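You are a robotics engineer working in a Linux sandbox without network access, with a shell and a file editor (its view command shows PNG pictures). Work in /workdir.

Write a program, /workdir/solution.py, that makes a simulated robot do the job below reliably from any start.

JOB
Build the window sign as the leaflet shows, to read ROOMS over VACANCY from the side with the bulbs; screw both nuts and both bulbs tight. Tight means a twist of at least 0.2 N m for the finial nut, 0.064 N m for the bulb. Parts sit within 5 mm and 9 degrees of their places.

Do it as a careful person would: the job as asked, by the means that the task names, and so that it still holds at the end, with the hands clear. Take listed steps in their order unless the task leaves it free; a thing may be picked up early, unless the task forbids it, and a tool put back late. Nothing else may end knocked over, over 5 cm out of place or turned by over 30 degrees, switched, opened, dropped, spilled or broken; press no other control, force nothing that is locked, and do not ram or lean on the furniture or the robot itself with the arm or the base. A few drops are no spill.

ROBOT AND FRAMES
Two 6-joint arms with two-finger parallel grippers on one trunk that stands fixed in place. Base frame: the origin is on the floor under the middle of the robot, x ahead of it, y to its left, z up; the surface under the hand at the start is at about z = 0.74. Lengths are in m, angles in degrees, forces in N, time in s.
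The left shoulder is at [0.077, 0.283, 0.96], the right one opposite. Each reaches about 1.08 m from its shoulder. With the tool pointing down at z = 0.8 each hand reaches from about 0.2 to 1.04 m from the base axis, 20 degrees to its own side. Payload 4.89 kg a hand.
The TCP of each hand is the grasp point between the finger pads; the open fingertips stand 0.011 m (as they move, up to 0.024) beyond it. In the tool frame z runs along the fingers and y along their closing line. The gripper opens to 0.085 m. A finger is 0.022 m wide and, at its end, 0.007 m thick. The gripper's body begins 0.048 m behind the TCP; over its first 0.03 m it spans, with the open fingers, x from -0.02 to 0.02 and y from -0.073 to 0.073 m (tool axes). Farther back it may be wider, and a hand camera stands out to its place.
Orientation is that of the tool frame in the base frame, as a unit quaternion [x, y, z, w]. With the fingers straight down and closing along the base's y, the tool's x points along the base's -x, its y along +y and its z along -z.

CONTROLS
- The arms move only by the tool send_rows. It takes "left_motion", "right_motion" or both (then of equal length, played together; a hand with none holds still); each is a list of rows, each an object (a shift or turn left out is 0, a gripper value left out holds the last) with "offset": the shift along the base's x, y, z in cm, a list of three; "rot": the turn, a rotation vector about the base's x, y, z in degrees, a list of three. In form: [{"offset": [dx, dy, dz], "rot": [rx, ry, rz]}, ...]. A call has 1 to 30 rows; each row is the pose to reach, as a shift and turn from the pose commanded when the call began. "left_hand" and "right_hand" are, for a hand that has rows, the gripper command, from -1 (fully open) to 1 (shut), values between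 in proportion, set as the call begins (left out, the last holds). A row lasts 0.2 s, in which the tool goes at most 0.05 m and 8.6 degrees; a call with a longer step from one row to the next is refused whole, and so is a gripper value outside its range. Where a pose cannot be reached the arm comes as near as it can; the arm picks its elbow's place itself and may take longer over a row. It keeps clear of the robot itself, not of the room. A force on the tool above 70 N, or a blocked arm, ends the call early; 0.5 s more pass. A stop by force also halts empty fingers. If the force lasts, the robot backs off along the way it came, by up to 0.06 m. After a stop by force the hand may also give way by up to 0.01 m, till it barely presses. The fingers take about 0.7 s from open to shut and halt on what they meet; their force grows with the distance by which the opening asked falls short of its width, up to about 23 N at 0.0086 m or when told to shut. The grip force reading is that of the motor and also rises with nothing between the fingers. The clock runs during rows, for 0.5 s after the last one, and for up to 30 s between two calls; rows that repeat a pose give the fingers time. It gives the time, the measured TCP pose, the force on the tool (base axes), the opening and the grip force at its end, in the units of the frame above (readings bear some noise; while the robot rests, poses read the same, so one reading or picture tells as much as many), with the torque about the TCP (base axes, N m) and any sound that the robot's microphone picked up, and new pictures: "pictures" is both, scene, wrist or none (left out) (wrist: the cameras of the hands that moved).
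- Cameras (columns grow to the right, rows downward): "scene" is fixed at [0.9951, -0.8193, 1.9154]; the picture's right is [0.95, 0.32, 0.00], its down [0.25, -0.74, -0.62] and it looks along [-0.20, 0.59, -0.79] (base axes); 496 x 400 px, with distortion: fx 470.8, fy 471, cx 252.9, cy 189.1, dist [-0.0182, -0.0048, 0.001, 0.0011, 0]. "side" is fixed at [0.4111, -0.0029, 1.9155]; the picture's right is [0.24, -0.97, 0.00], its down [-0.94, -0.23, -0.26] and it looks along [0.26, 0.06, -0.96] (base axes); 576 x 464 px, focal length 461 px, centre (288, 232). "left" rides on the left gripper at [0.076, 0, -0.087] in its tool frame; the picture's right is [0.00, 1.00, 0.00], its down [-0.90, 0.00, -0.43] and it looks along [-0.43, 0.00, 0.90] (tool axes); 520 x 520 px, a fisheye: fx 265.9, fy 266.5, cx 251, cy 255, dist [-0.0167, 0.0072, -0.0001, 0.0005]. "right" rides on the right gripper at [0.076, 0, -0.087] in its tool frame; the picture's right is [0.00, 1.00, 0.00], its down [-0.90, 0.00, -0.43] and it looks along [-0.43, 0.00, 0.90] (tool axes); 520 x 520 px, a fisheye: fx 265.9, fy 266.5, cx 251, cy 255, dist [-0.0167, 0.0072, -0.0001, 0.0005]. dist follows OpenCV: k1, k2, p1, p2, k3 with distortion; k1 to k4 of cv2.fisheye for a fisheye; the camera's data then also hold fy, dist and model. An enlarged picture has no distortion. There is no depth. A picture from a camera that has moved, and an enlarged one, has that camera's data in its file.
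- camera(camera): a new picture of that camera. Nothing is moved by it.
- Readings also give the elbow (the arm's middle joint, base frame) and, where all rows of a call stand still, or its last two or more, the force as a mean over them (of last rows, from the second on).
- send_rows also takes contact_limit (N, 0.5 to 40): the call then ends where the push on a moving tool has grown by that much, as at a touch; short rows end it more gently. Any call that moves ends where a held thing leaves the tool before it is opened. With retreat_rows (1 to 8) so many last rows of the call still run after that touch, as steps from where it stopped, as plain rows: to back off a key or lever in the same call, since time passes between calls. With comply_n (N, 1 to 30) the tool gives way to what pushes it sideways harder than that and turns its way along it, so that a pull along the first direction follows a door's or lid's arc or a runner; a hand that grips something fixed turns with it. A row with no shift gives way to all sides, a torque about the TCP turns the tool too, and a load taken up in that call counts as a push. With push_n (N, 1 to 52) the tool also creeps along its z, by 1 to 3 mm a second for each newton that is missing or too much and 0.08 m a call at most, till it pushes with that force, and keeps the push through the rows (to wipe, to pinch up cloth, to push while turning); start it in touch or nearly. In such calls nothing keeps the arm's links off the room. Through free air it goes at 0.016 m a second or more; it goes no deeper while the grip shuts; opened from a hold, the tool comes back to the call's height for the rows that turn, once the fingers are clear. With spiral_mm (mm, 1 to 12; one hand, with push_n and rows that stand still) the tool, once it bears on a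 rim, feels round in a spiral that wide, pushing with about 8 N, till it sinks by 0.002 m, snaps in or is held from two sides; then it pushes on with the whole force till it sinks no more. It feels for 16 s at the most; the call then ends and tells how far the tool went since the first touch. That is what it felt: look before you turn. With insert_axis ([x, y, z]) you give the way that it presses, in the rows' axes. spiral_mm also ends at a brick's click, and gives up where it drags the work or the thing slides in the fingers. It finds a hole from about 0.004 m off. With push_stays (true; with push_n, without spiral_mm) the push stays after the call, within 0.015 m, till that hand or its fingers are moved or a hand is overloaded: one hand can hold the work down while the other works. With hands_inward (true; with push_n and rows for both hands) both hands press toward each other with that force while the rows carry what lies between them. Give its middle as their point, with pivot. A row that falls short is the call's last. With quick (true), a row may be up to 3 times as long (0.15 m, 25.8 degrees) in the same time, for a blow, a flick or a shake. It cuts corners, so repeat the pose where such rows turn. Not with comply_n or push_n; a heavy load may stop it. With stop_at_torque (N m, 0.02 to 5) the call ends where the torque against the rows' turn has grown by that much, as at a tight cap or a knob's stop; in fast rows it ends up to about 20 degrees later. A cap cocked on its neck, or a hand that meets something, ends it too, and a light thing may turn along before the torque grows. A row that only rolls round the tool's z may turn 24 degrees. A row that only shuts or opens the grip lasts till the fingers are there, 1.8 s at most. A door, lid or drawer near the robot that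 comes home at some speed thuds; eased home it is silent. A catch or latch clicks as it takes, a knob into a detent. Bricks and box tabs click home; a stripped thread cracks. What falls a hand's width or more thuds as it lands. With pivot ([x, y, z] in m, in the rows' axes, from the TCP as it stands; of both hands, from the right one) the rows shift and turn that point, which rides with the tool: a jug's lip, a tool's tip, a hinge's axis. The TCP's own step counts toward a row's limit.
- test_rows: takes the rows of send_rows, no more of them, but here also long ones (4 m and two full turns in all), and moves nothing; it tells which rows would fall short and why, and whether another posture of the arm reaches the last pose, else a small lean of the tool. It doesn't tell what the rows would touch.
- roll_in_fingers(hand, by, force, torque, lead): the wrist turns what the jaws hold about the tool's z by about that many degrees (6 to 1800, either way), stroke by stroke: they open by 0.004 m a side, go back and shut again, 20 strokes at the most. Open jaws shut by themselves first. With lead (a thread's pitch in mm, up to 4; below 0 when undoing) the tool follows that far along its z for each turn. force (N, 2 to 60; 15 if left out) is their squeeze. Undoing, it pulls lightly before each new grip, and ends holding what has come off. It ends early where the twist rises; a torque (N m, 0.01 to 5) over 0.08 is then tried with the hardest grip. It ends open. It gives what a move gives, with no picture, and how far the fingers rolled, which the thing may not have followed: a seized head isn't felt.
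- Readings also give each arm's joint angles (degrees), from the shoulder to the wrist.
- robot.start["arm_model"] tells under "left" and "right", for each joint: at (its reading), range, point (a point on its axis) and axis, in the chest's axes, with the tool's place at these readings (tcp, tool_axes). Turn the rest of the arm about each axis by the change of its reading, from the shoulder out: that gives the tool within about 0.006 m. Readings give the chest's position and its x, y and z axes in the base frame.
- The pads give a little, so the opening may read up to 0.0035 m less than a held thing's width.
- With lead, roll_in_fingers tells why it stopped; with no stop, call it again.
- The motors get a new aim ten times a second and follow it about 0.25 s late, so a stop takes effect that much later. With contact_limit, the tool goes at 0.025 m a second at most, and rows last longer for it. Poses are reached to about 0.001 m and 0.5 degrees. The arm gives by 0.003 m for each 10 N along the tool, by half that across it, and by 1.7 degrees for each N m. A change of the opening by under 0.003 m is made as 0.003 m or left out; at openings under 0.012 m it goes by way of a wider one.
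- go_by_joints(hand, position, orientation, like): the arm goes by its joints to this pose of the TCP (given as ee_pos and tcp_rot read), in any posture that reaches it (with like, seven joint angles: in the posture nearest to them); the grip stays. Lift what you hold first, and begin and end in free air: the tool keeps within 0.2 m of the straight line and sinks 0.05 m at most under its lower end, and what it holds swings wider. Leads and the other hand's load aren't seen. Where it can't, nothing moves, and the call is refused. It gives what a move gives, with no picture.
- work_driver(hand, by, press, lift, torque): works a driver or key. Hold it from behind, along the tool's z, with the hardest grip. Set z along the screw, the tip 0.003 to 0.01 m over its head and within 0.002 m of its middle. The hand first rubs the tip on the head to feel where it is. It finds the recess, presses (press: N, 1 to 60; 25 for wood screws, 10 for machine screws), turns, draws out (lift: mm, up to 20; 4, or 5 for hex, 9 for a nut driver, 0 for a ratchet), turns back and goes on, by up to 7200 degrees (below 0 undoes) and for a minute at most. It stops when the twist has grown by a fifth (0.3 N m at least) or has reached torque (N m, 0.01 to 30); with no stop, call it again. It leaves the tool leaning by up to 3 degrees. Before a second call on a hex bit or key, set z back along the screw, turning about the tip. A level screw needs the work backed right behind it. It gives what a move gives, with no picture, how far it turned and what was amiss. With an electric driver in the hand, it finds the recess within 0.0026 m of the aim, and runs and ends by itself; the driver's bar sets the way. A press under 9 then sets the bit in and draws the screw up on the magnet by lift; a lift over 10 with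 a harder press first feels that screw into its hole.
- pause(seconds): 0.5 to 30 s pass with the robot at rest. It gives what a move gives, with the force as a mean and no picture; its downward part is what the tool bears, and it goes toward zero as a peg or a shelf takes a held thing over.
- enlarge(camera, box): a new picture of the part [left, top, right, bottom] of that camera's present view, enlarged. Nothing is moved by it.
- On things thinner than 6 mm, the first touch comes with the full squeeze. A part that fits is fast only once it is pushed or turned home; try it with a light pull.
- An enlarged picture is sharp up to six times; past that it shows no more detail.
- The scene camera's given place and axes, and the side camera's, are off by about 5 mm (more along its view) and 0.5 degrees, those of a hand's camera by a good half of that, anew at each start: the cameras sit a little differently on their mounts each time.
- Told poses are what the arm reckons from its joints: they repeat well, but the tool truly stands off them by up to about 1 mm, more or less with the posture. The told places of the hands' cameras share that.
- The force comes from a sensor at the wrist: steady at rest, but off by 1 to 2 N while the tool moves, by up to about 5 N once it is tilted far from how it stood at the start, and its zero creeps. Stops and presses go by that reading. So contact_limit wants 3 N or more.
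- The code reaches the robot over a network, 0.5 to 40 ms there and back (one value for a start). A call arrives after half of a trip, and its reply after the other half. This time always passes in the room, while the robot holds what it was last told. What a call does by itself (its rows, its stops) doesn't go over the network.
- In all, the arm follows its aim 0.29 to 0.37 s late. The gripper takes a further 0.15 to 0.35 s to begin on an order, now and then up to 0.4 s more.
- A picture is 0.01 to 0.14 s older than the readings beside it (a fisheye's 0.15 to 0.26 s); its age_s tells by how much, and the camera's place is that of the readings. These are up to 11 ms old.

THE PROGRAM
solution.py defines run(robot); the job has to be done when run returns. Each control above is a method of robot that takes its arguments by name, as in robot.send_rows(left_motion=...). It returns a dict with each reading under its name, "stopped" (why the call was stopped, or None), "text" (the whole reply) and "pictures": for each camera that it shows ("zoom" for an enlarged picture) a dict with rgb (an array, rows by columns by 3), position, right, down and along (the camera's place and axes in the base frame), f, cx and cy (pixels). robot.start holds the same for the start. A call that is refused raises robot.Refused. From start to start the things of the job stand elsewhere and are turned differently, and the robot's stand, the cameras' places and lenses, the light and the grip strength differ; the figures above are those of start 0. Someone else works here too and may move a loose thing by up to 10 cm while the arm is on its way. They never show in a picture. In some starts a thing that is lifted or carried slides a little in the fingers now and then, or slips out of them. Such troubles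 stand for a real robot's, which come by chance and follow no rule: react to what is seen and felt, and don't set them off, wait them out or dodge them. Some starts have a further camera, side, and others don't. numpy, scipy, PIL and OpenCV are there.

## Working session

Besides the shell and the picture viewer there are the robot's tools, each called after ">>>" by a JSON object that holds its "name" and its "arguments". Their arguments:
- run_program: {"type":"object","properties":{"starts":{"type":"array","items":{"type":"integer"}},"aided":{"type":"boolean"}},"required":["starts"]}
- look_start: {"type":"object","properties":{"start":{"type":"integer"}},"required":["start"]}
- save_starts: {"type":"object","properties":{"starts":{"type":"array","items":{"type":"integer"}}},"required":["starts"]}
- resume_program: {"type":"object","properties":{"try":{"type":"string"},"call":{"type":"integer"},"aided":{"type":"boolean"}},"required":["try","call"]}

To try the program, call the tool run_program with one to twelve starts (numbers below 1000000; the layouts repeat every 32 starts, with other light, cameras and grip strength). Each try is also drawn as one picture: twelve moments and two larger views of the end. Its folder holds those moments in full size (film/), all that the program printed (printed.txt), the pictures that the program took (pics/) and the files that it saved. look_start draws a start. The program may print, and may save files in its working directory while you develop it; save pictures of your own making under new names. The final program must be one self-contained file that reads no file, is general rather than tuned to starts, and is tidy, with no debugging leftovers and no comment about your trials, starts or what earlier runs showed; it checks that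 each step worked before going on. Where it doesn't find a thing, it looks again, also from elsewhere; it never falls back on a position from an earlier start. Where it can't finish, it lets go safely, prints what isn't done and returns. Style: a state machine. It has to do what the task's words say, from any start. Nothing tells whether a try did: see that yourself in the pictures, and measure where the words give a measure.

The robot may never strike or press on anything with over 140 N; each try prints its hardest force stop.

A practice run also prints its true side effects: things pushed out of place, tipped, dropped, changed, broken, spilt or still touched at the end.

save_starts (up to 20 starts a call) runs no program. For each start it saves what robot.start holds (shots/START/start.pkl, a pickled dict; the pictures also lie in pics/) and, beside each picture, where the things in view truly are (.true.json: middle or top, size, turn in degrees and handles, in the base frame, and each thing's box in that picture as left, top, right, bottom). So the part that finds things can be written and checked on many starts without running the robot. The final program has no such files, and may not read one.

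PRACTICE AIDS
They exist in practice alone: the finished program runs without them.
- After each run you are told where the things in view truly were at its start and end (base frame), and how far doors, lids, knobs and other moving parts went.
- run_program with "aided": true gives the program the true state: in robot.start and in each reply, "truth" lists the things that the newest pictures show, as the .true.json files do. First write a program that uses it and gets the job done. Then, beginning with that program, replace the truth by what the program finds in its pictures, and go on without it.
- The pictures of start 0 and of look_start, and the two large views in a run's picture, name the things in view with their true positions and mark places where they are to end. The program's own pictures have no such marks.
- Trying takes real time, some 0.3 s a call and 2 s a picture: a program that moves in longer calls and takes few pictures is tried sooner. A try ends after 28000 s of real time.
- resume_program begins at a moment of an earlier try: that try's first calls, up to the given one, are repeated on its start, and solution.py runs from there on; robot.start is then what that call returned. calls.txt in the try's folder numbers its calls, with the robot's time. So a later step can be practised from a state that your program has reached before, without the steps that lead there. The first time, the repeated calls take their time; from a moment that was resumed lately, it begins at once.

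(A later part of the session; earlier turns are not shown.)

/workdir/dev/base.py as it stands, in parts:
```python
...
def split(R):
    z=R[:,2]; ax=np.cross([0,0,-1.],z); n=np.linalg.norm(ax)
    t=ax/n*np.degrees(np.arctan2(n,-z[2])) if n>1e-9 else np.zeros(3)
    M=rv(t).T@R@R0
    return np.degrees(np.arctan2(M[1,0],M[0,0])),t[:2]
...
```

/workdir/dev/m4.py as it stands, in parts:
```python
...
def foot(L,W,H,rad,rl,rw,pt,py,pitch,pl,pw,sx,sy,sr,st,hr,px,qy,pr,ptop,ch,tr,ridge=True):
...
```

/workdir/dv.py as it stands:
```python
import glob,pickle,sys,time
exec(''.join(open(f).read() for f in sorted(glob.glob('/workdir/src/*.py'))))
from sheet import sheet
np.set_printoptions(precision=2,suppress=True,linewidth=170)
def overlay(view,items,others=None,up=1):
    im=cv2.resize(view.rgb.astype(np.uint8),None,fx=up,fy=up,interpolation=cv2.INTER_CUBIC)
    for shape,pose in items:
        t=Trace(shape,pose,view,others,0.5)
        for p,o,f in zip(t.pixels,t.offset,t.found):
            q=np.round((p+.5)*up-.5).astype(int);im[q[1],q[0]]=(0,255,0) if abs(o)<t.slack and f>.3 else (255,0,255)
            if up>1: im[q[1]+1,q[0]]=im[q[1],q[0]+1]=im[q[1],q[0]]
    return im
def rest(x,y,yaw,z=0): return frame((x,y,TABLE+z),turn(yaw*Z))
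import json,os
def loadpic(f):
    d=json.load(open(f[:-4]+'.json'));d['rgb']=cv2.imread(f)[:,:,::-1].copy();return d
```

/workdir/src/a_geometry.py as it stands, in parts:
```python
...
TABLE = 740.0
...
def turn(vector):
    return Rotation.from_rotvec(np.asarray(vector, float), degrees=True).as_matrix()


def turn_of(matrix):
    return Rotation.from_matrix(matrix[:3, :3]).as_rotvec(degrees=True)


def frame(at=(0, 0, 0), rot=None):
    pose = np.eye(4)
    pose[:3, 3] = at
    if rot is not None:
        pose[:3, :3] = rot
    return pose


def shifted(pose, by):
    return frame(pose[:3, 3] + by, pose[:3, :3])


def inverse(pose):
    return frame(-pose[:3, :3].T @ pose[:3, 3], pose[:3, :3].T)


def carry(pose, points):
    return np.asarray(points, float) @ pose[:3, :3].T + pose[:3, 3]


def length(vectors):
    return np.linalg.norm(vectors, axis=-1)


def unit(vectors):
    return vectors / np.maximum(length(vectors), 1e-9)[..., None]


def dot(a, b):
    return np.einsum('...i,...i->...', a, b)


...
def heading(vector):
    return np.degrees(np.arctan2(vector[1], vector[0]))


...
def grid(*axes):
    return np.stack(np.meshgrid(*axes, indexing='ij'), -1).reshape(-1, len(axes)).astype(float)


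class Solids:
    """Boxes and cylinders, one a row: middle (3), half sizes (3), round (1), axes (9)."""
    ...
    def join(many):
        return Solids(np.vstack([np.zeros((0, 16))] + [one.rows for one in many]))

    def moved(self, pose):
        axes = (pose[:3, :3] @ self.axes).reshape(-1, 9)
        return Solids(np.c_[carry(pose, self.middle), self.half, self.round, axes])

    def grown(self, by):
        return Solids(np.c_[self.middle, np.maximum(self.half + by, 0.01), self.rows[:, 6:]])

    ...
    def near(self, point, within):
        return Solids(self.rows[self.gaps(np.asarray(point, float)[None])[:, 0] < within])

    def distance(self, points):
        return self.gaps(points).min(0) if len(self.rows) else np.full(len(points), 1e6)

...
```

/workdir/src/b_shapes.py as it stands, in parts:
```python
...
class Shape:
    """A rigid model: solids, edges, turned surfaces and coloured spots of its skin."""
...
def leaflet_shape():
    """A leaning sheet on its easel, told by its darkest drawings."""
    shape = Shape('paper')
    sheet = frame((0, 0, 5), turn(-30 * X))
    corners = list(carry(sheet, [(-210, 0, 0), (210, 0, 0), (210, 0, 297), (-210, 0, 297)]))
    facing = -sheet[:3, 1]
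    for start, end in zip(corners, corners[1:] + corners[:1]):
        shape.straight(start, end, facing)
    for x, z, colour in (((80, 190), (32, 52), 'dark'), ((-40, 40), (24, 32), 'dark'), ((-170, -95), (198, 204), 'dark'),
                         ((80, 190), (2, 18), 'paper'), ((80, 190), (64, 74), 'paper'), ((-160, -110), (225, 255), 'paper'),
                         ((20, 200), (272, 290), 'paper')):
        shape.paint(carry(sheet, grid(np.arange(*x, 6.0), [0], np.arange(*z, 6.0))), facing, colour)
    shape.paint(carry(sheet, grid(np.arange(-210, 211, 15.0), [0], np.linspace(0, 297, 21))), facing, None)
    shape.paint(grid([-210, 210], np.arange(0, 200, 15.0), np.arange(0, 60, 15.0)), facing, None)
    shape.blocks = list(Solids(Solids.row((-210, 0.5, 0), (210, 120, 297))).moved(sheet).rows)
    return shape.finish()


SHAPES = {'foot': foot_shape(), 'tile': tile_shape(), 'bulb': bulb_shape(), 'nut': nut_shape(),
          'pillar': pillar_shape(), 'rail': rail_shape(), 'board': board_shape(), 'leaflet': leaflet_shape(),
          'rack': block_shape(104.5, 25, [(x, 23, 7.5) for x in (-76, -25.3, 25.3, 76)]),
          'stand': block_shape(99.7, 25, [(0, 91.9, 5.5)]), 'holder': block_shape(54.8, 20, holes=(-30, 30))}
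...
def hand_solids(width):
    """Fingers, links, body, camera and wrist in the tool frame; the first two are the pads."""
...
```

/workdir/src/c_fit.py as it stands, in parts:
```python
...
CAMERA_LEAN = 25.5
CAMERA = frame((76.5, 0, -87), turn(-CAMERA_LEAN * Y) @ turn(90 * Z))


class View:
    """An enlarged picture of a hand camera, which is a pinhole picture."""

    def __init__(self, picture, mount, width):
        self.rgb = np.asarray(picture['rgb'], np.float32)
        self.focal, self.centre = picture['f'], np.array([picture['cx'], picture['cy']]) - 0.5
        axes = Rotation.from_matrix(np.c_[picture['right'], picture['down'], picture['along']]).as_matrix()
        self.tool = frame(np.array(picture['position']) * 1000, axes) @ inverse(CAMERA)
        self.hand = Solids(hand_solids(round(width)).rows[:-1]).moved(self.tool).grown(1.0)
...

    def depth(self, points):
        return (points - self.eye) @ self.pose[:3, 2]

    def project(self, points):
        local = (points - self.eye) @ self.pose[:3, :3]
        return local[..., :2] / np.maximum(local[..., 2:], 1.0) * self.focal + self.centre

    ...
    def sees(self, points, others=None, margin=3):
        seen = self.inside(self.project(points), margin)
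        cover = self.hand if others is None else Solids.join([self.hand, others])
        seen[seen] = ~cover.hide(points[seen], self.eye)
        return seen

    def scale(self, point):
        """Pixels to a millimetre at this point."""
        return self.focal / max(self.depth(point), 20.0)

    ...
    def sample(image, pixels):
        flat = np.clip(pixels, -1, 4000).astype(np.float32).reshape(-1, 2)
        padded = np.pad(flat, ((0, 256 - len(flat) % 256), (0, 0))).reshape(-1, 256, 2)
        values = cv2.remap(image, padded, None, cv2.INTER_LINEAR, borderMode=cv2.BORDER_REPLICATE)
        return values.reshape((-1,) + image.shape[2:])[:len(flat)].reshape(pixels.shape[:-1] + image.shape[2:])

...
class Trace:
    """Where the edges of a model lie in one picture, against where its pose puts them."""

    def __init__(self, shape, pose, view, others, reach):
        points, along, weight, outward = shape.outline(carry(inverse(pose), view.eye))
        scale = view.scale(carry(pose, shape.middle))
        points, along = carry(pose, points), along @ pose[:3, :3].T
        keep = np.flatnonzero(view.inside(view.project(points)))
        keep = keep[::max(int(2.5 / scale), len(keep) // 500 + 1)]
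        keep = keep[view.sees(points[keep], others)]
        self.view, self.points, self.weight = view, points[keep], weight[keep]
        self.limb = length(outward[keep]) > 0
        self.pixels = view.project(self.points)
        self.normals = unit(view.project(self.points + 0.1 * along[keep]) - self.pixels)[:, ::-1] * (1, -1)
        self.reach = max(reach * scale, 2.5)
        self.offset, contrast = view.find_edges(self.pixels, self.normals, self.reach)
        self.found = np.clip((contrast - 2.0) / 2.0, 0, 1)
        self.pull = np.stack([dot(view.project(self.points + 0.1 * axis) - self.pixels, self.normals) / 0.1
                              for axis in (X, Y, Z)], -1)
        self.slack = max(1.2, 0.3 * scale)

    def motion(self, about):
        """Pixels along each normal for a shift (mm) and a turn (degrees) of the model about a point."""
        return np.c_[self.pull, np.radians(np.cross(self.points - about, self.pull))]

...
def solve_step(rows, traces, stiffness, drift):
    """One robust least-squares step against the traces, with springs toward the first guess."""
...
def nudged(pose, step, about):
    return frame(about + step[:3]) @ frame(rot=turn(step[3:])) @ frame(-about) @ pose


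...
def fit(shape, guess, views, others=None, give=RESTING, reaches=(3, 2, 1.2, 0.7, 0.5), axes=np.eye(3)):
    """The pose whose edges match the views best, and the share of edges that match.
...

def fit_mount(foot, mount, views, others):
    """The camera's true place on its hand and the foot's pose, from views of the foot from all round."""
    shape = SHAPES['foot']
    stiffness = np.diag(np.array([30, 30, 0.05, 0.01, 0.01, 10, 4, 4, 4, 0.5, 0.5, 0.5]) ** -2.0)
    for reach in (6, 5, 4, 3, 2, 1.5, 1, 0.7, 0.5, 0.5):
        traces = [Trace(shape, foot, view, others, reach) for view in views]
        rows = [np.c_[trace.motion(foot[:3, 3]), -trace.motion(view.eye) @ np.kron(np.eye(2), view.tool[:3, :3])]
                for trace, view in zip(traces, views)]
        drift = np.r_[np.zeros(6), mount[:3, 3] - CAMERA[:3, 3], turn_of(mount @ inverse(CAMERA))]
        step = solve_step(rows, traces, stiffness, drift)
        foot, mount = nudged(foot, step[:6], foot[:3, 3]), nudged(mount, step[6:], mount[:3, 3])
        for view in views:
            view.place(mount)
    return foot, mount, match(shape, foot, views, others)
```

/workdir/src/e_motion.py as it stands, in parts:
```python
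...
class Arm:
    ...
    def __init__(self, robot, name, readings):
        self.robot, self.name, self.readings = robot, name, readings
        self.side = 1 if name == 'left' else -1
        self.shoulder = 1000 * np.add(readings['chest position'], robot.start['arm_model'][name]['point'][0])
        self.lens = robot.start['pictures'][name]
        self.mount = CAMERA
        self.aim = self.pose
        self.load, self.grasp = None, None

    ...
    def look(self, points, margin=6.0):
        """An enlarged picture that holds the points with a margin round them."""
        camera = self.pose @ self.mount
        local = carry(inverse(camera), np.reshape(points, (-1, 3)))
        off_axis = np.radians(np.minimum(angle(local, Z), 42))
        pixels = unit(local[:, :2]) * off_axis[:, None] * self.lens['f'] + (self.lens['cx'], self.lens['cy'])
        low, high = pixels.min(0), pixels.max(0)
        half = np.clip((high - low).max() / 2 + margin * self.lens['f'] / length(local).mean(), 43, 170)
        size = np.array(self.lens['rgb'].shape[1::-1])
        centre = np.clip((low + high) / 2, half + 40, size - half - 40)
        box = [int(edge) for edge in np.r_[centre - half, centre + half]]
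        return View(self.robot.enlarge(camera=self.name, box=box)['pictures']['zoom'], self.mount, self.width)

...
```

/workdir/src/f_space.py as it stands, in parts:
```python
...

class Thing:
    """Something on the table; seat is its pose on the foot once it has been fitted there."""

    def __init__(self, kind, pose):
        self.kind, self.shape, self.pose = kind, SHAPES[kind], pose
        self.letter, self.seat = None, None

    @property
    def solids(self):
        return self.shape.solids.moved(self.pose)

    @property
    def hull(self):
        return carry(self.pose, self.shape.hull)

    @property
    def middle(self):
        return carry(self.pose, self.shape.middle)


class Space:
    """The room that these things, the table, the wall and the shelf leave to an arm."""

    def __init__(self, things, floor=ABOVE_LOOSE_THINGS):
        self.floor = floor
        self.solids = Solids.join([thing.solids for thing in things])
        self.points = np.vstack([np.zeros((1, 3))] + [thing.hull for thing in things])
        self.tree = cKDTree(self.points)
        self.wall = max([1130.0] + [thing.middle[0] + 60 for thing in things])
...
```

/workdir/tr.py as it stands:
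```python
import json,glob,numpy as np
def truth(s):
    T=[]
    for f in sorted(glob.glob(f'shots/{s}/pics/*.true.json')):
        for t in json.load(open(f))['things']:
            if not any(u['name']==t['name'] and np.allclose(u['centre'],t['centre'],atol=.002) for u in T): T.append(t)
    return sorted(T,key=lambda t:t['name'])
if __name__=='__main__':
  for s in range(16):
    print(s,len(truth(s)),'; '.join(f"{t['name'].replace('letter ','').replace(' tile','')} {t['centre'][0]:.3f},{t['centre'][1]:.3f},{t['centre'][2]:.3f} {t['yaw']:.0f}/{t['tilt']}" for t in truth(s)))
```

View /tmp/a.png

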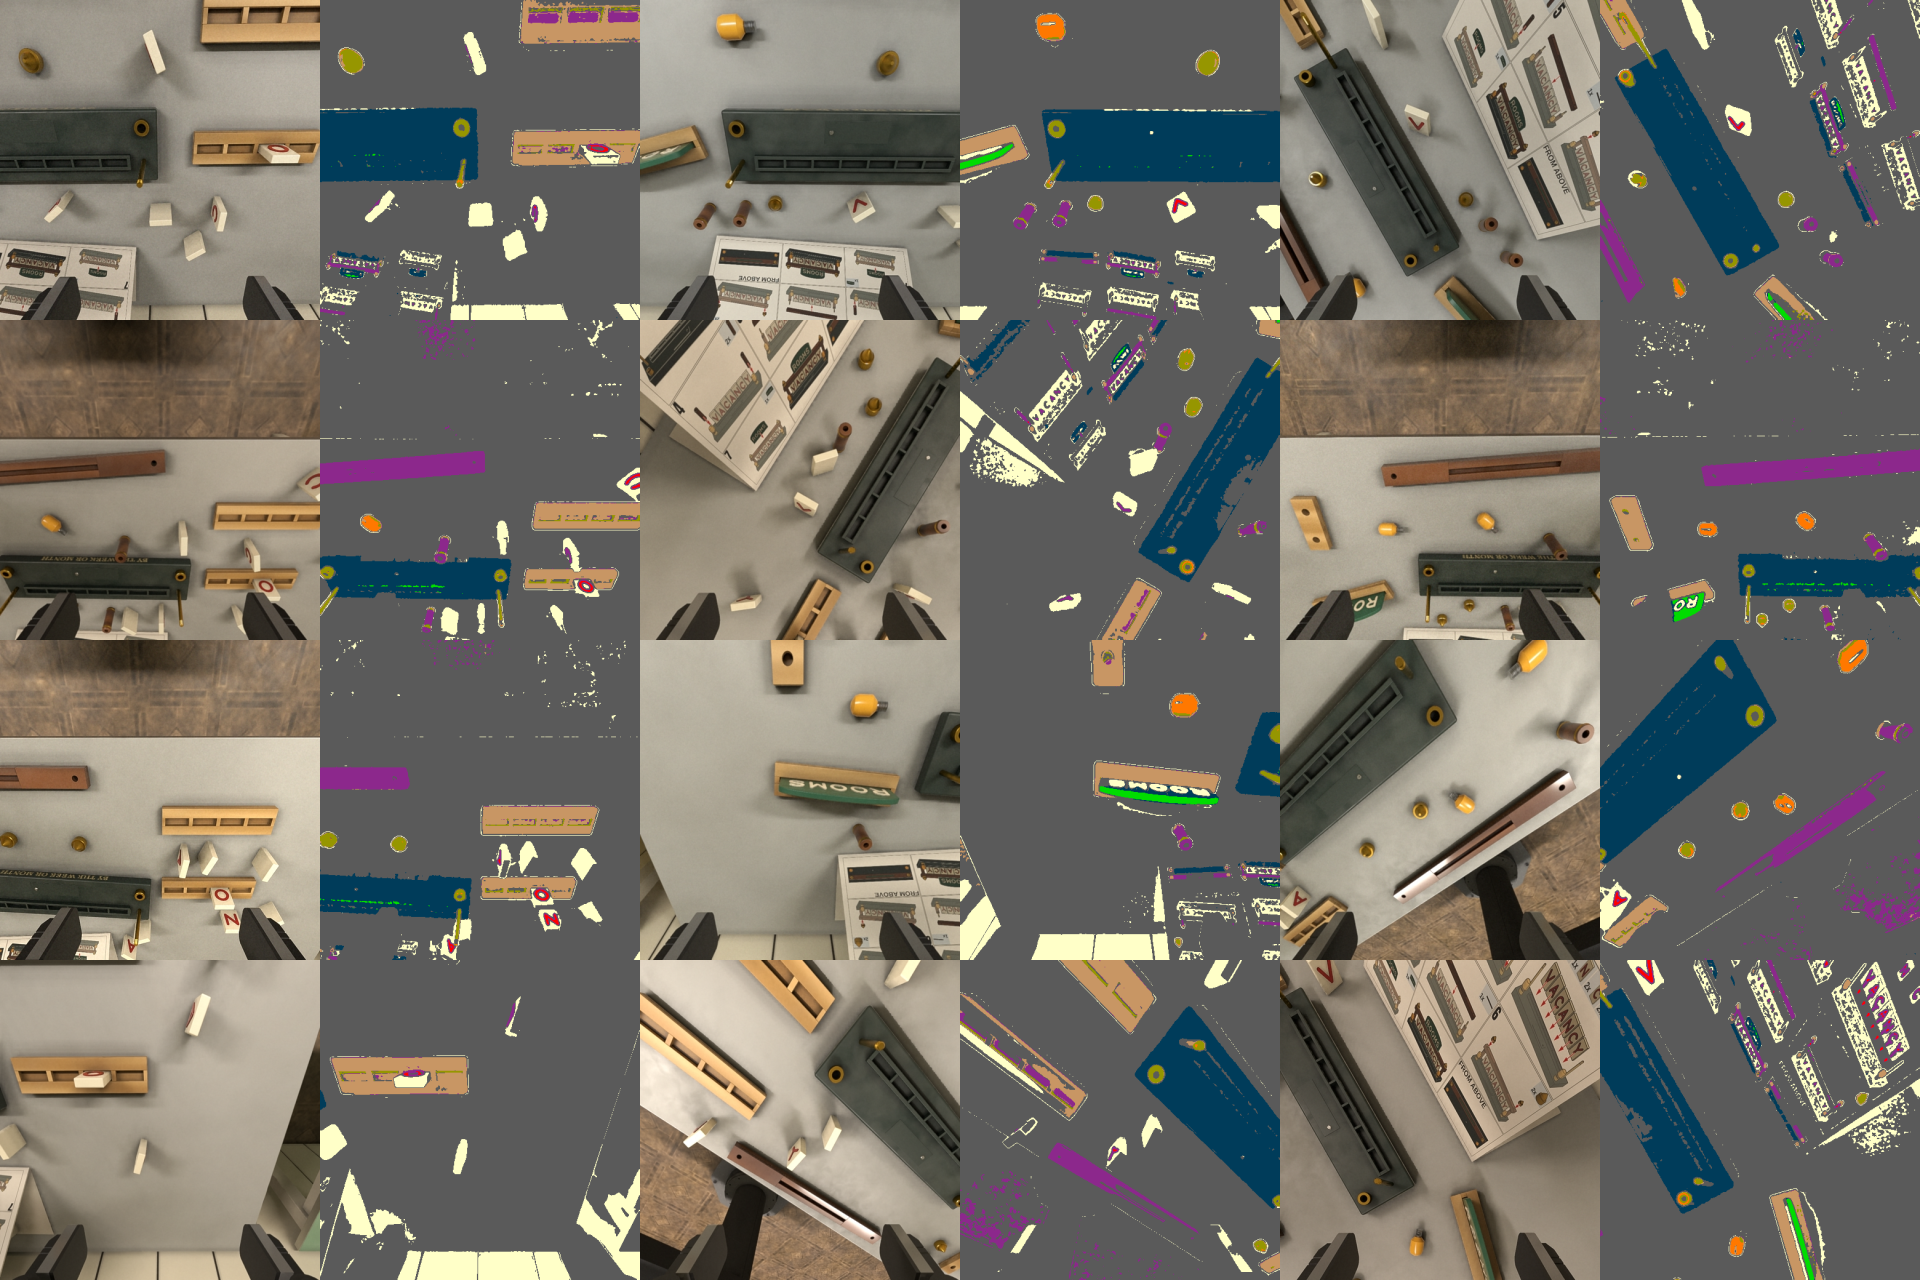

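```bash
cd /workdir; python - <<'E'
import re
p='src/c_fit.py';s=open(p).read()
old=s[s.index('class View:'):s.index('    def depth(self, points):')]
new='''# Ranges of log(red / green), log(blue / green) and log(brightness), each counted from the grey of the table.
COLOURS = {'cream': [((-0.015, -0.26, -0.6), (0.085, -0.05, 2)), ((-0.06, -0.06, 0.24), (0.04, -0.012, 2)),
                     ((0.4, -0.3, -1.5), (2, 0.3, 0.3))],
           'red': [((0.3, -0.3, -2), (2, 0.3, 0.3))],
           'dark': [((-0.22, -0.25, -4), (-0.025, 0.1, -0.5))],
           'green': [((-0.9, -0.5, -2), (-0.11, -0.08, 0.3))],
           'brown': [((0.15, -0.45, -2), (0.5, 0.1, -0.1))],
           'wood': [((0.13, -0.52, -1.2), (0.27, -0.27, 0.4))],
           'brass': [((0.1, -2.5, -2.5), (0.42, -0.52, -0.35))],
           'orange': [((0.15, -2.5, -0.6), (0.42, -0.55, 0.5))],
           'steel': [((-0.08, -0.06, -2), (0.04, 0.2, -0.5))],
           'ink': [((-1, -1, -4), (1, 1, -0.6))],
           'paper': [((-0.04, -0.06, -0.45), (0.04, 0.06, 2))]}


class Lens:
    """What is known of a hand camera: its place on the tool and the tint that it gives to the table."""

    def __init__(self):
        self.mount, self.cast = CAMERA, np.zeros(2)

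    def learn_cast(self, views):
        tints = np.vstack([view.tints[::4, ::4].reshape(-1, 3) for view in views])
        tints = tints[tints[:, 2] > np.median(tints[:, 2]), :2]
        self.cast = np.median(tints, 0)
        for within in (0.1, 0.05, 0.03):
            self.cast = np.median(tints[length(tints - self.cast) < within], 0)


class View:
    """An enlarged picture of a hand camera, which is a pinhole picture."""

    def __init__(self, picture, lens, width):
        self.rgb, self.lens, self.masks = np.asarray(picture['rgb']), lens, {}
        self.focal, self.centre = picture['f'], np.array([picture['cx'], picture['cy']]) - 0.5
        axes = Rotation.from_matrix(np.c_[picture['right'], picture['down'], picture['along']]).as_matrix()
        self.tool = frame(np.array(picture['position']) * 1000, axes) @ inverse(CAMERA)
        self.hand = Solids(hand_solids(round(width)).rows[:-1]).moved(self.tool).grown(1.0)
        red, green, blue = self.rgb.astype(np.float32).transpose(2, 0, 1)
        tones = np.dstack([(red + green + blue) / 3, 1.5 * (red - green), 1.5 * (blue - green)])
        self.tones = cv2.GaussianBlur(tones, (0, 0), 0.7)
        self.size = np.array(self.rgb.shape[1::-1])
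        self.grain = 0.7 * np.median(length(self.tones[::4, 2:] - self.tones[::4, :-2])) + 0.2

    @property
    def pose(self):
        return self.tool @ self.lens.mount

    @property
    def eye(self):
        return self.pose[:3, 3]

    @functools.cached_property
    def tints(self):
        red, green, blue = np.log(cv2.GaussianBlur(self.rgb.astype(np.float32), (0, 0), 1.0) + 4).transpose(2, 0, 1)
        return np.dstack([red - green, blue - green, (red + green + blue) / 3])

    @functools.cached_property
    def grey(self):
        """The tints of the table in this picture; the usual exposure stands in where it shows little table."""
        tints = self.tints[::4, ::4].reshape(-1, 3)
        table = tints[(length(tints[:, :2] - self.lens.cast) < 0.025) & (tints[:, 2] > 4.6), 2]
        return np.r_[self.lens.cast, np.median(np.r_[table, np.full(300, 5.15)])]

    @functools.cached_property
    def edge_field(self):
        """The direction of the edge at each pixel as a doubled angle, fading where there is none."""
        dx, dy = (cv2.Sobel(self.tones, -1, *order, scale=0.25 / self.grain) for order in ((1, 0), (0, 1)))
        xx, yy, xy = dot(dx, dx), dot(dy, dy), dot(dx, dy)
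        field = np.dstack([xx - yy, 2 * xy]) / (xx + yy + 40)[..., None]
        return cv2.GaussianBlur(field.astype(np.float32), (0, 0), 0.8)

    def shows(self, colour, pixels):
        if colour not in self.masks:
            ranges = [cv2.inRange(self.tints, low + self.grey, high + self.grey) for low, high in COLOURS[colour]]
            self.masks[colour] = np.max(ranges, 0)
        return self.sample(self.masks[colour], pixels) / 255

'''
s=s.replace(old,new)
s=s.replace("CAMERA = frame((76.5, 0, -87), turn(-CAMERA_LEAN * Y) @ turn(90 * Z))\n\n\n","CAMERA = frame((76.5, 0, -87), turn(-CAMERA_LEAN * Y) @ turn(90 * Z))\n\n")
s=s.replace("""        local = (points - self.eye) @ self.pose[:3, :3]
""","""        local = carry(inverse(self.pose), points)
""")
old=s[s.index('def fit_mount('):]
new='''def fit_mount(foot, lens, views, others):
    """Set the camera's true place on its hand from views of the foot from all round; gives the foot's pose."""
    stiffness = np.diag(np.array([30, 30, 0.05, 0.01, 0.01, 10, 4, 4, 4, 0.5, 0.5, 0.5]) ** -2.0)
    for reach in (6, 5, 4, 3, 2, 1.5, 1, 0.7, 0.5, 0.5):
        traces = [Trace(SHAPES['foot'], foot, view, others, reach) for view in views]
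        rows = [np.c_[trace.motion(foot[:3, 3]), -trace.motion(view.eye) @ np.kron(np.eye(2), view.tool[:3, :3])]
                for trace, view in zip(traces, views)]
        drift = np.r_[np.zeros(6), lens.mount[:3, 3] - CAMERA[:3, 3], turn_of(lens.mount @ inverse(CAMERA))]
        step = solve_step(rows, traces, stiffness, drift)
        foot, lens.mount = nudged(foot, step[:6], foot[:3, 3]), nudged(lens.mount, step[6:], lens.mount[:3, 3])
    return foot


'''
s=s.replace(old,new)
open(p,'w').write(s)
p='src/b_shapes.py';s=open(p).read()
s=s.replace("shape = Shape('paper')","shape = Shape('ink')").replace("(32, 52), 'dark')","(32, 52), 'ink')").replace("(24, 32), 'dark')","(24, 32), 'ink')").replace("(198, 204), 'dark')","(198, 204), 'ink')")
open(p,'w').write(s)
p='src/e_motion.py';s=open(p).read()
s=s.replace("""        self.lens = robot.start['pictures'][name]
        self.mount = CAMERA
""","""        self.fisheye, self.lens = robot.start['pictures'][name], Lens()
""").replace("self.pose @ self.mount","self.pose @ self.lens.mount").replace("self.lens['","self.fisheye['").replace("['zoom'], self.mount, self.width)","['zoom'], self.lens, self.width)")
open(p,'w').write(s)
p='src/f_space.py';s=open(p).read()
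th=s[s.index('class Thing:'):s.index('class Space:')]
s=s.replace(th,'');open(p,'w').write(s)
open('/tmp/thing.txt','w').write(th)
E
cat > src/d_search.py <<'E'
# ---------------------------------------------------------------- finding things

class Thing:
    """Something on the table; seat is its pose on the foot once it has been fitted there."""

    def __init__(self, kind, pose):
        self.kind, self.shape, self.pose = kind, SHAPES[kind], pose
        self.letter, self.seat = None, None

    @property
    def solids(self):
        return self.shape.solids.moved(self.pose)

    @property
    def hull(self):
        return carry(self.pose, self.shape.hull)

    @property
    def middle(self):
        return carry(self.pose, self.shape.middle)


def solids_of(things):
    return Solids.join([thing.solids for thing in things])


def resting(kind, rotation=(0, 0, 0), height=0.0):
    """The pose of a thing that is turned so and has its middle over the origin and its lowest point at a height."""
    shape, pose = SHAPES[kind], frame(rot=turn(rotation))
    middle = carry(pose, shape.middle)
    return shifted(pose, (-middle[0], -middle[1], TABLE + height - carry(pose, shape.hull)[:, 2].min()))


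class Votes:
    """For level layers over a patch of the table, the share of the views that show a colour at each spot."""

    def __init__(self, views, low, high, pitch):
        self.views, self.pitch, self.layers = views, pitch, {}
        xs, ys = (np.arange(a, b, pitch) for a, b in zip(low, high))
        self.spots = grid(xs, ys, [0]).reshape(len(xs), len(ys), 3)

    def layer(self, colour, height):
        if (colour, height) not in self.layers:
            shown, seen = np.zeros((2,) + self.spots.shape[:2], np.float32)
            for view in self.views:
                pixels = view.project(self.spots + height * Z)
                inside = view.inside(pixels)
                seen += inside
                shown[inside] += view.shows(colour, pixels[inside])
            self.layers[colour, height] = shown / (seen + 0.5)
        return self.layers[colour, height]

    def mean(self, colour, points):
        """The mean vote at the points, for each shift of them over the patch."""
        cells, spacing = np.round(points[:, :2] / self.pitch).astype(int), 2.5 * self.pitch
        heights, size, total = np.round(points[:, 2] / spacing) * spacing, np.abs(cells).max(), 0
        for height in np.unique(heights):
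            kernel = np.zeros((2 * size + 1, 2 * size + 1), np.float32)
            np.add.at(kernel, tuple(cells[heights == height].T + size), 1 / len(points))
            total = total + cv2.filter2D(self.layer(colour, height), -1, kernel, borderType=cv2.BORDER_CONSTANT)
        return total

    def score(self, shape, pose):
        """High where the thing's colours are seen on it and its main colour is not seen beside it."""
        skin, normals = carry(pose, shape.skin), shape.skin_normals @ pose[:3, :3].T
        colours = [colour for colour in np.unique(shape.skin_colours) if colour in COLOURS]
        weights = [1.0 if colour == shape.colour else 0.4 for colour in colours]
        on = [self.mean(colour, skin[(shape.skin_colours == colour) & (normals[:, 2] > -0.5)]) for colour in colours]
        beside = (skin + 9 * normals)[(shape.skin_colours == shape.colour) & (np.abs(normals[:, 2]) < 0.45)]
        return np.average(on, 0, weights) - (0.7 * self.mean(shape.colour, beside) if len(beside) else 0)

    def proposals(self, shape, rest, yaws):
        """Likely poses of a thing that rests so, best first."""
        turned = [frame(rot=turn(yaw * Z)) @ rest for yaw in yaws]
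        best, which = np.full(self.spots.shape[:2], -1.0), np.zeros(self.spots.shape[:2], int)
        for index, pose in enumerate(turned):
            score = self.score(shape, pose)
            best, which = np.maximum(score, best), np.where(score > best, index, which)
        peaks = np.argwhere((best == ndimage.maximum_filter(best, 7)) & (best > 0.12))
        found = [(best[i, j], shifted(turned[which[i, j]], self.spots[i, j])) for i, j in peaks]
        return sorted(found, key=lambda proposal: -proposal[0])


def scan(shape, guess, views, others, shifts, turns):
    """The pose, of those that are shifted and turned about the thing's middle so, whose edges lie best."""
    middle, best = carry(guess, shape.middle), (-np.inf, guess)
    for vector in turns:
        pose, score, total = nudged(guess, np.r_[0, 0, 0, vector], middle), np.zeros(len(shifts)), 3.0
        for view in views:
            trace = Trace(shape, pose, view, others, 0.5, 120)
            doubled = np.c_[trace.normals[:, 0] ** 2 - trace.normals[:, 1] ** 2, 2 * trace.normals.prod(1)]
            field = view.sample(view.edge_field, view.project(trace.points + shifts[:, None]))
            score, total = score + dot(field, doubled) @ trace.weight, total + trace.weight.sum()
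        best = max(best, (score.max() / total, shifted(pose, shifts[score.argmax()])), key=lambda one: one[0])
    return best[1]


def colour_share(shape, pose, views, others):
    """How much of the skin that the views should show has the thing's main colour."""
    main = shape.skin_colours == shape.colour
    skin, normals = carry(pose, shape.skin[main]), shape.skin_normals[main] @ pose[:3, :3].T
    shown = []
    for view in views:
        facing = skin[dot(normals, unit(view.eye - skin)) > 0.3]
        facing = facing[::len(facing) // 150 + 1]
        shown.append(view.shows(shape.colour, view.project(facing[view.sees(facing, others)])))
    return np.concatenate(shown).sum() / (sum(map(len, shown)) + 3)


def overlaps(thing, others):
    """Whether a good part of the thing would lie inside other things."""
    points = thing.hull[::len(thing.hull) // 150 + 1]
    return (solids_of(others).near(thing.middle, thing.shape.radius).distance(points) < -1.5).mean() > 0.2


def yaw_steps(shape, rest, spacing):
    """Yaws that move the thing's rim by about the spacing; a single one for a round thing that stands."""
    if len(shape.sides) and not shape.sides[:, 6].any() and abs(rest[2, 2]) > 0.99:
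        return np.zeros(1)
    radius = length(carry(rest, shape.hull)[:, :2]).max()
    return np.linspace(0, 360, int(2 * np.pi * radius / spacing) + 1, endpoint=False)


def confirm(kind, guess, views, known):
    """The thing fitted from a rough guess, and how well the views bear it out (0 to 1)."""
    thing = Thing(kind, guess)
    shape, others = thing.shape, solids_of(known).near(thing.middle, thing.shape.radius + 250)
    probes = thing.hull[::len(thing.hull) // 40 + 1]
    merit = [view.sees(probes, others).mean() * view.scale(thing.middle) ** 0.5 for view in views]
    views = [views[index] for index in np.argsort(merit)[::-1][:5] if merit[index] > 0.15]
    if not views:
        return thing, 0.0
    yaws = yaw_steps(shape, shifted(guess, -thing.middle), 2.5)
    yaws = (yaws + 180) % 360 - 180
    span = np.arange(-7.5, 8, 1.5)
    turns = yaws[np.argsort(np.abs(yaws))[:9 if kind != 'bulb' else None], None] * Z
    thing.pose = scan(shape, guess, views, others, grid(span, span, [0]), turns)
    thing.pose, agreement = fit(shape, thing.pose, views, others, reaches=(2.5, 1.5, 1, 0.7))
    return thing, agreement * min(colour_share(shape, thing.pose, views, others) / 0.5, 1.0)


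E
python - <<'E'
p='/workdir/src/c_fit.py';s=open(p).read()
s=s.replace("def __init__(self, shape, pose, view, others, reach):","def __init__(self, shape, pose, view, others, reach, most=500):").replace("len(keep) // 500 + 1","len(keep) // most + 1")
open(p,'w').write(s)
E
cat > dev/sv.py <<'E'
from dv import *
from tr import truth
def survey(s):
    f=sorted(glob.glob(f'/workdir/runs/*_start{s}/survey.pkl'))[-1]
    L={'left':Lens(),'right':Lens()}
    vs=[View(p,L[n],w) for n,p,w in pickle.load(open(f,'rb'))]
    for l in L.values(): l.learn_cast([v for v in vs if v.lens is l])
    return vs,list(L.values())
KIND={'bulb':'bulb','finial nut':'nut','pillar':'pillar','rooms board':'board','sign foot':'foot','top rail':'rail'}
def true_things(s):
    out=[]
    for t in truth(s%32):
        k=KIND.get(t['name'],'tile');c=np.array(t['centre'])*1000
        th=Thing(k,rest(c[0],c[1],t['yaw'],8 if k=='board' else 0));th.centre=c
        if k=='tile':th.letter=t['name'].split()[1].upper()
        out.append(th)
    return out
E
cat > dev/s1.py <<'E'
exec(open('dev/sv.py').read())
for s in map(int,sys.argv[1:]):
    vs,L=survey(s);T=true_things(s);print('==',s,L[0].cast,L[1].cast)
    V=Votes(vs,(380,-800),(1200,800),6)
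    for kind in('foot','leaflet'):
        t=time.time();S=SHAPES[kind];r=resting(kind)
        P=V.proposals(S,r,yaw_steps(S,r,15));t1=time.time()
        for sc,p in P[:3]:
            th,q=confirm(kind,p,vs,[])
            print(kind,round(sc,2),p[:3,3],round(heading(p[:3,0])),'->',th.pose[:3,3],round(heading(th.pose[:3,0]),1),round(q,2))
        print('  t',round(t1-t,1),round(time.time()-t1,1),[(u.centre,heading(u.pose[:3,0])) for u in T if u.kind==kind])
E
python dev/s1.py 39 34
```

```text
== 39 [ 0.04 -0.08] [ 0.01 -0.06]
foot 0.4 [824.  -62.  739.2] -89 -> [823.14 -64.21 739.22] -89.8 0.58
  t 2.5 0.6 [(array([822., -61., 803.]), np.float64(-89.99999999999999))]
leaflet 0.75 [ 854.87 -176.97  740.  ] 96 -> [ 847.98 -172.74  740.  ] 93.9 0.24
leaflet 0.72 [780.82 -15.89 740.  ] -85 -> [773.32 -22.68 740.01] -85.4 0.22
leaflet 0.72 [807.92 -82.52 740.  ] 71 -> [816.18 -87.35 740.  ] 72.2 0.17
  t 2.1 0.4 []
== 34 [ 0.04 -0.09] [ 0.02 -0.08]
foot 0.36 [656.  -86.  739.2] 89 -> [660.34 -84.37 739.2 ] 87.6 0.49
foot 0.23 [ 656.  -122.   739.2] 89 -> [ 657.43 -129.1   739.2 ] 87.2 0.31
  t 2.5 1.2 [(array([660., -83., 803.]), np.float64(88.0))]
leaflet 0.75 [936.51  74.42 740.  ] -89 -> [929.68  77.94 740.08] -87.7 0.7
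leaflet 0.71 [666.62 -69.27 740.  ] -93 -> [658.8  -78.38 740.02] -90.3 0.2
leaflet 0.7 [630.82 -81.89 740.  ] -85 -> [637.84 -79.85 740.  ] -87.8 0.27
  t 2.1 0.4 []
```

```bash
cd /workdir; python - <<'E'
p='/workdir/src/d_search.py';s=open(p).read()
old=s[s.index('def overlaps('):s.index('def yaw_steps(')]
new='''def overlaps(thing, others):
    """Whether the thing would cut into other things; a part may stand in a wooden holder."""
    for other in others:
        near = length(thing.middle - other.middle) < thing.shape.radius + other.shape.radius
        if near and (thing.kind in HOLDERS) == (other.kind in HOLDERS):
            if min(thing.solids.distance(other.hull).min(), other.solids.distance(thing.hull).min()) < -2.5:
                return True
    return False


'''
s=s.replace(old,new).replace("class Thing:","HOLDERS = ('rack', 'stand', 'holder')\n\n\nclass Thing:",1).replace("finding things\n\nHOLDERS","finding things\n\nHOLDERS")
s=s.replace("""        weights = [1.0 if colour == shape.colour else 0.4 for colour in colours]
""","""        weights = [0.4 if colour in ('brass', 'steel') and colour != shape.colour else 1.0 for colour in colours]
""")
s+='''def find(kind, count, views, known, rests, low=(380, -800), high=(1200, 800)):
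    """The things of a kind that the views bear out best, up to a count, beside the known things."""
    shape = SHAPES[kind]
    votes = Votes(views, low, high, 6.0 if shape.radius > 60 else 3.0)
    proposals = [proposal for rest in rests
                 for proposal in votes.proposals(shape, rest, yaw_steps(shape, rest, 2.5 * votes.pitch))]
    proposals.sort(key=lambda proposal: -proposal[0])
    guesses = (guess for _, guess in proposals if not overlaps(Thing(kind, guess), known))
    trials = [confirm(kind, guess, views, known) for guess in itertools.islice(guesses, 2 * count + 4)]
    found = []
    for thing, quality in sorted(trials, key=lambda trial: -trial[1]):
        thing.quality = quality
        if quality > 0.1 and len(found) < count + 1 and not overlaps(thing, known + found):
            found.append(thing)
    return found


'''
open(p,'w').write(s)
E
cat > dev/s1.py <<'E'
exec(open('dev/sv.py').read())
for s in map(int,sys.argv[1:]):
    vs,L=survey(s);T=true_things(s);print('==',s);K=[];t0=time.time()
    for kind,n,rests in(('foot',1,[()]),('leaflet',1,[()]),('board',1,[((0,0,0),8)]),('stand',0,[]),('rail',1,[()]),('rack',2,[()]),('holder',1,[()]),('tile',8,[(),((0,0,0),6)]),('pillar',2,[()]),('nut',2,[()]),('bulb',2,[((93,0,0),)])):
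        t=time.time()
        if kind=='stand':
            th,q=confirm(kind,shifted(K[-1].pose,-8*Z),vs,K);th.quality=q;F=[th];n=1
        else: F=find(kind,n,vs,K,[resting(kind,*r) for r in rests])
        if kind=='foot':
            for l in L: F[0].pose=fit_mount(F[0].pose,l,[v for v in vs if v.lens is l],None)
        line=f'{kind} {time.time()-t:.0f}s:'
        for i,th in enumerate(F):
            c=[(length((u.centre-th.middle)[:2]),(heading(u.pose[:3,0])-heading(th.pose[:3,0])+90)%180-90) for u in T if u.kind==kind]
            line+=(' |' if i==n else '')+f' {th.quality:.2f}'
            if c:
                d,a=min(c);line+=f'({d:.1f}'+(f',{a:.0f}' if kind in('tile','foot','rail','board') else '')+')'
            else: line+=f'[{th.pose[0,3]:.0f},{th.pose[1,3]:.0f},{heading(th.pose[:3,0]):.0f}]'
        print(line);K+=F[:n]
    pickle.dump(([(k.kind,k.pose) for k in K],[l.mount for l in L]),open(f'/tmp/K{s}.pkl','wb'))
E
python dev/s1.py 39 34 32 > /tmp/o1 & python dev/s1.py 35 36 33 > /tmp/o2; wait; cat /tmp/o1 /tmp/o2
```

```text
== 39
foot 5s: 0.58(0.9,0)
leaflet 3s: 0.99[1027,-118,-95] | 0.18[909,-505,110]
board 1s: 0.75(0.8,0) | 0.62(1233.8,-76)
stand 0s: 0.93[840,-411,104]
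rail 1s: 0.88(0.4,0) | 0.16(521.9,2)
rack 2s: 0.86[828,302,90] 0.69[668,307,90] | 0.20[638,-446,3]
holder 3s: 0.92[688,-446,-180]
tile 6s: 0.98(0.1,-0) 0.96(0.8,-0) 0.95(0.5,-0) 0.95(0.9,0) 0.92(135.4,88) 0.90(0.8,-1) 0.90(0.8,0) 0.65(790.8,-19) | 0.61(764.0,-25)
pillar 2s: 0.90(1.4) 0.89(0.4) | 0.34(546.7)
nut 1s: 0.90(0.3) 0.82(0.3) | 0.21(217.7)
bulb 6s: 0.93(0.5) 0.90(1.0) | 0.67(15.0)
== 34
foot 6s: 0.49(0.6,0)
leaflet 3s: 0.82[929,74,-88]
board 2s: 0.65(1230.1,83) | 0.63(1.7,-0)
stand 0s: 0.00[502,799,180]
rail 2s: 0.76(0.9,0) | 0.35(567.3,-2)
rack 2s: 0.86[567,307,90] 0.84[727,301,90] | 0.69[815,-396,83]
holder 3s: 0.50[814,-354,83]
tile 7s: 0.97(1.9,0) 0.97(1.9,0) 0.91(2.4,0) 0.90(1.3,-1) 0.86(1.5,-1) 0.35(453.1,88) 0.31(423.8,82) 0.29(629.3,55) | 0.24(460.5,60)
pillar 2s: 0.76(1.8) 0.75(2.3) | 0.39(218.2)
nut 1s: 0.82(0.8) 0.68(1.5) | 0.22(299.1)
bulb 5s: 0.92(1.9) 0.84(2.3) | 0.79(14.8)
== 32
foot 5s: 0.50(2.3,0)
leaflet 4s: 0.77[975,-39,-92] | 0.24[905,-459,107]
board 2s: 0.40(10.9,-2) | 0.25(1179.9,-71)
stand 0s: 0.68[847,-364,109]
rail 2s: 0.55(4.3,0) | 0.20(276.8,4)
rack 2s: 0.87[777,353,90] 0.79[617,358,90] | 0.16[594,-397,0]
holder 3s: 0.49[637,-397,-180]
tile 7s: 0.95(1.1,-1) 0.94(1.9,0) 0.92(2.6,0) 0.87(1.6,-0) 0.85(1.4,-1) 0.45(431.1,54) 0.44(316.4,-25) 0.36(343.2,-52) | 0.29(501.0,-36)
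pillar 2s: 0.88(2.1) 0.78(2.3) | 0.28(875.1)
nut 1s: 0.67(1.6) 0.64(2.1) | 0.27(244.4)
bulb 8s: 0.57(2.3) 0.45(1.1) | 0.38(15.2)
== 35
foot 5s: 0.63(1.1,0)
leaflet 3s: 0.98[947,-194,-87] | 0.23[858,-544,83]
board 2s: 0.82(1.9,-0) | 0.29(1165.7,84)
stand 0s: 0.85[822,-422,84]
rail 2s: 0.91(1.1,0) | 0.30(163.0,-0)
rack 2s: 0.85[778,256,90] 0.84[618,251,90]
holder 3s: 0.85[638,-496,180]
tile 6s: 0.63(872.7,40) 0.45(317.6,-81) 0.38(387.0,28) 0.35(875.5,63) 0.33(681.8,-45) 0.32(432.2,74) 0.28(412.8,-9) 0.21(367.4,0) | 0.19(346.4,-4)
pillar 2s: 0.93(1.0) 0.87(1.5) | 0.59(406.0)
nut 1s: 0.87(1.6) 0.79(1.6) | 0.34(77.5)
bulb 7s: 0.87(1.0) 0.83(1.0) | 0.68(15.6)
== 36
foot 5s: 0.55(1.1,0)
leaflet 3s: 0.89[941,2,-91] | 0.14[1000,-692,169]
board 1s: 0.81(0.6,0) | 0.24(1164.5,75)
stand 0s: 0.94[869,-347,76]
rail 2s: 0.77(0.9,-0) | 0.37(337.5,4)
rack 2s: 0.74[617,354,90] 0.59[776,353,90] | 0.21[588,-390,0]
holder 3s: 0.87[638,-395,180] | 0.20[778,-710,-0]
tile 6s: 0.75(1.8,-2) 0.64(0.2,5) 0.62(3.4,-3) 0.50(365.1,-76) 0.38(312.8,56) 0.36(334.9,-75) 0.36(885.5,-82) 0.34(615.8,-63) | 0.34(413.8,-58)
pillar 2s: 0.94(0.6) 0.86(0.5) | 0.39(184.5)
nut 1s: 0.90(0.6) 0.81(0.4) | 0.29(388.6)
bulb 7s: 0.94(0.5) 0.82(0.8) | 0.76(14.5)
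== 33
foot 5s: 0.75(0.1,-0)
leaflet 3s: 0.99[976,167,-96] | 0.11[609,48,90]
board 2s: 0.57(10.9,1)
stand 0s: 0.97[885,-224,64]
rail 2s: 0.80(0.2,0)
rack 2s: 0.85[618,408,90] 0.78[778,403,90] | 0.22[588,-341,1]
holder 3s: 0.85[638,-345,-180]
tile 7s: 0.96(0.3,-1) 0.96(0.8,0) 0.92(0.9,-1) 0.92(0.3,0) 0.89(1.2,0) 0.41(298.2,11) 0.34(287.5,35) 0.28(831.3,-73) | 0.21(905.1,63)
pillar 2s: 0.85(0.4) 0.84(0.5) | 0.38(213.0)
nut 1s: 0.82(0.4) 0.78(0.1) | 0.22(654.9)
bulb 9s: 0.86(1.0) 0.84(0.3) | 0.64(14.5)
```

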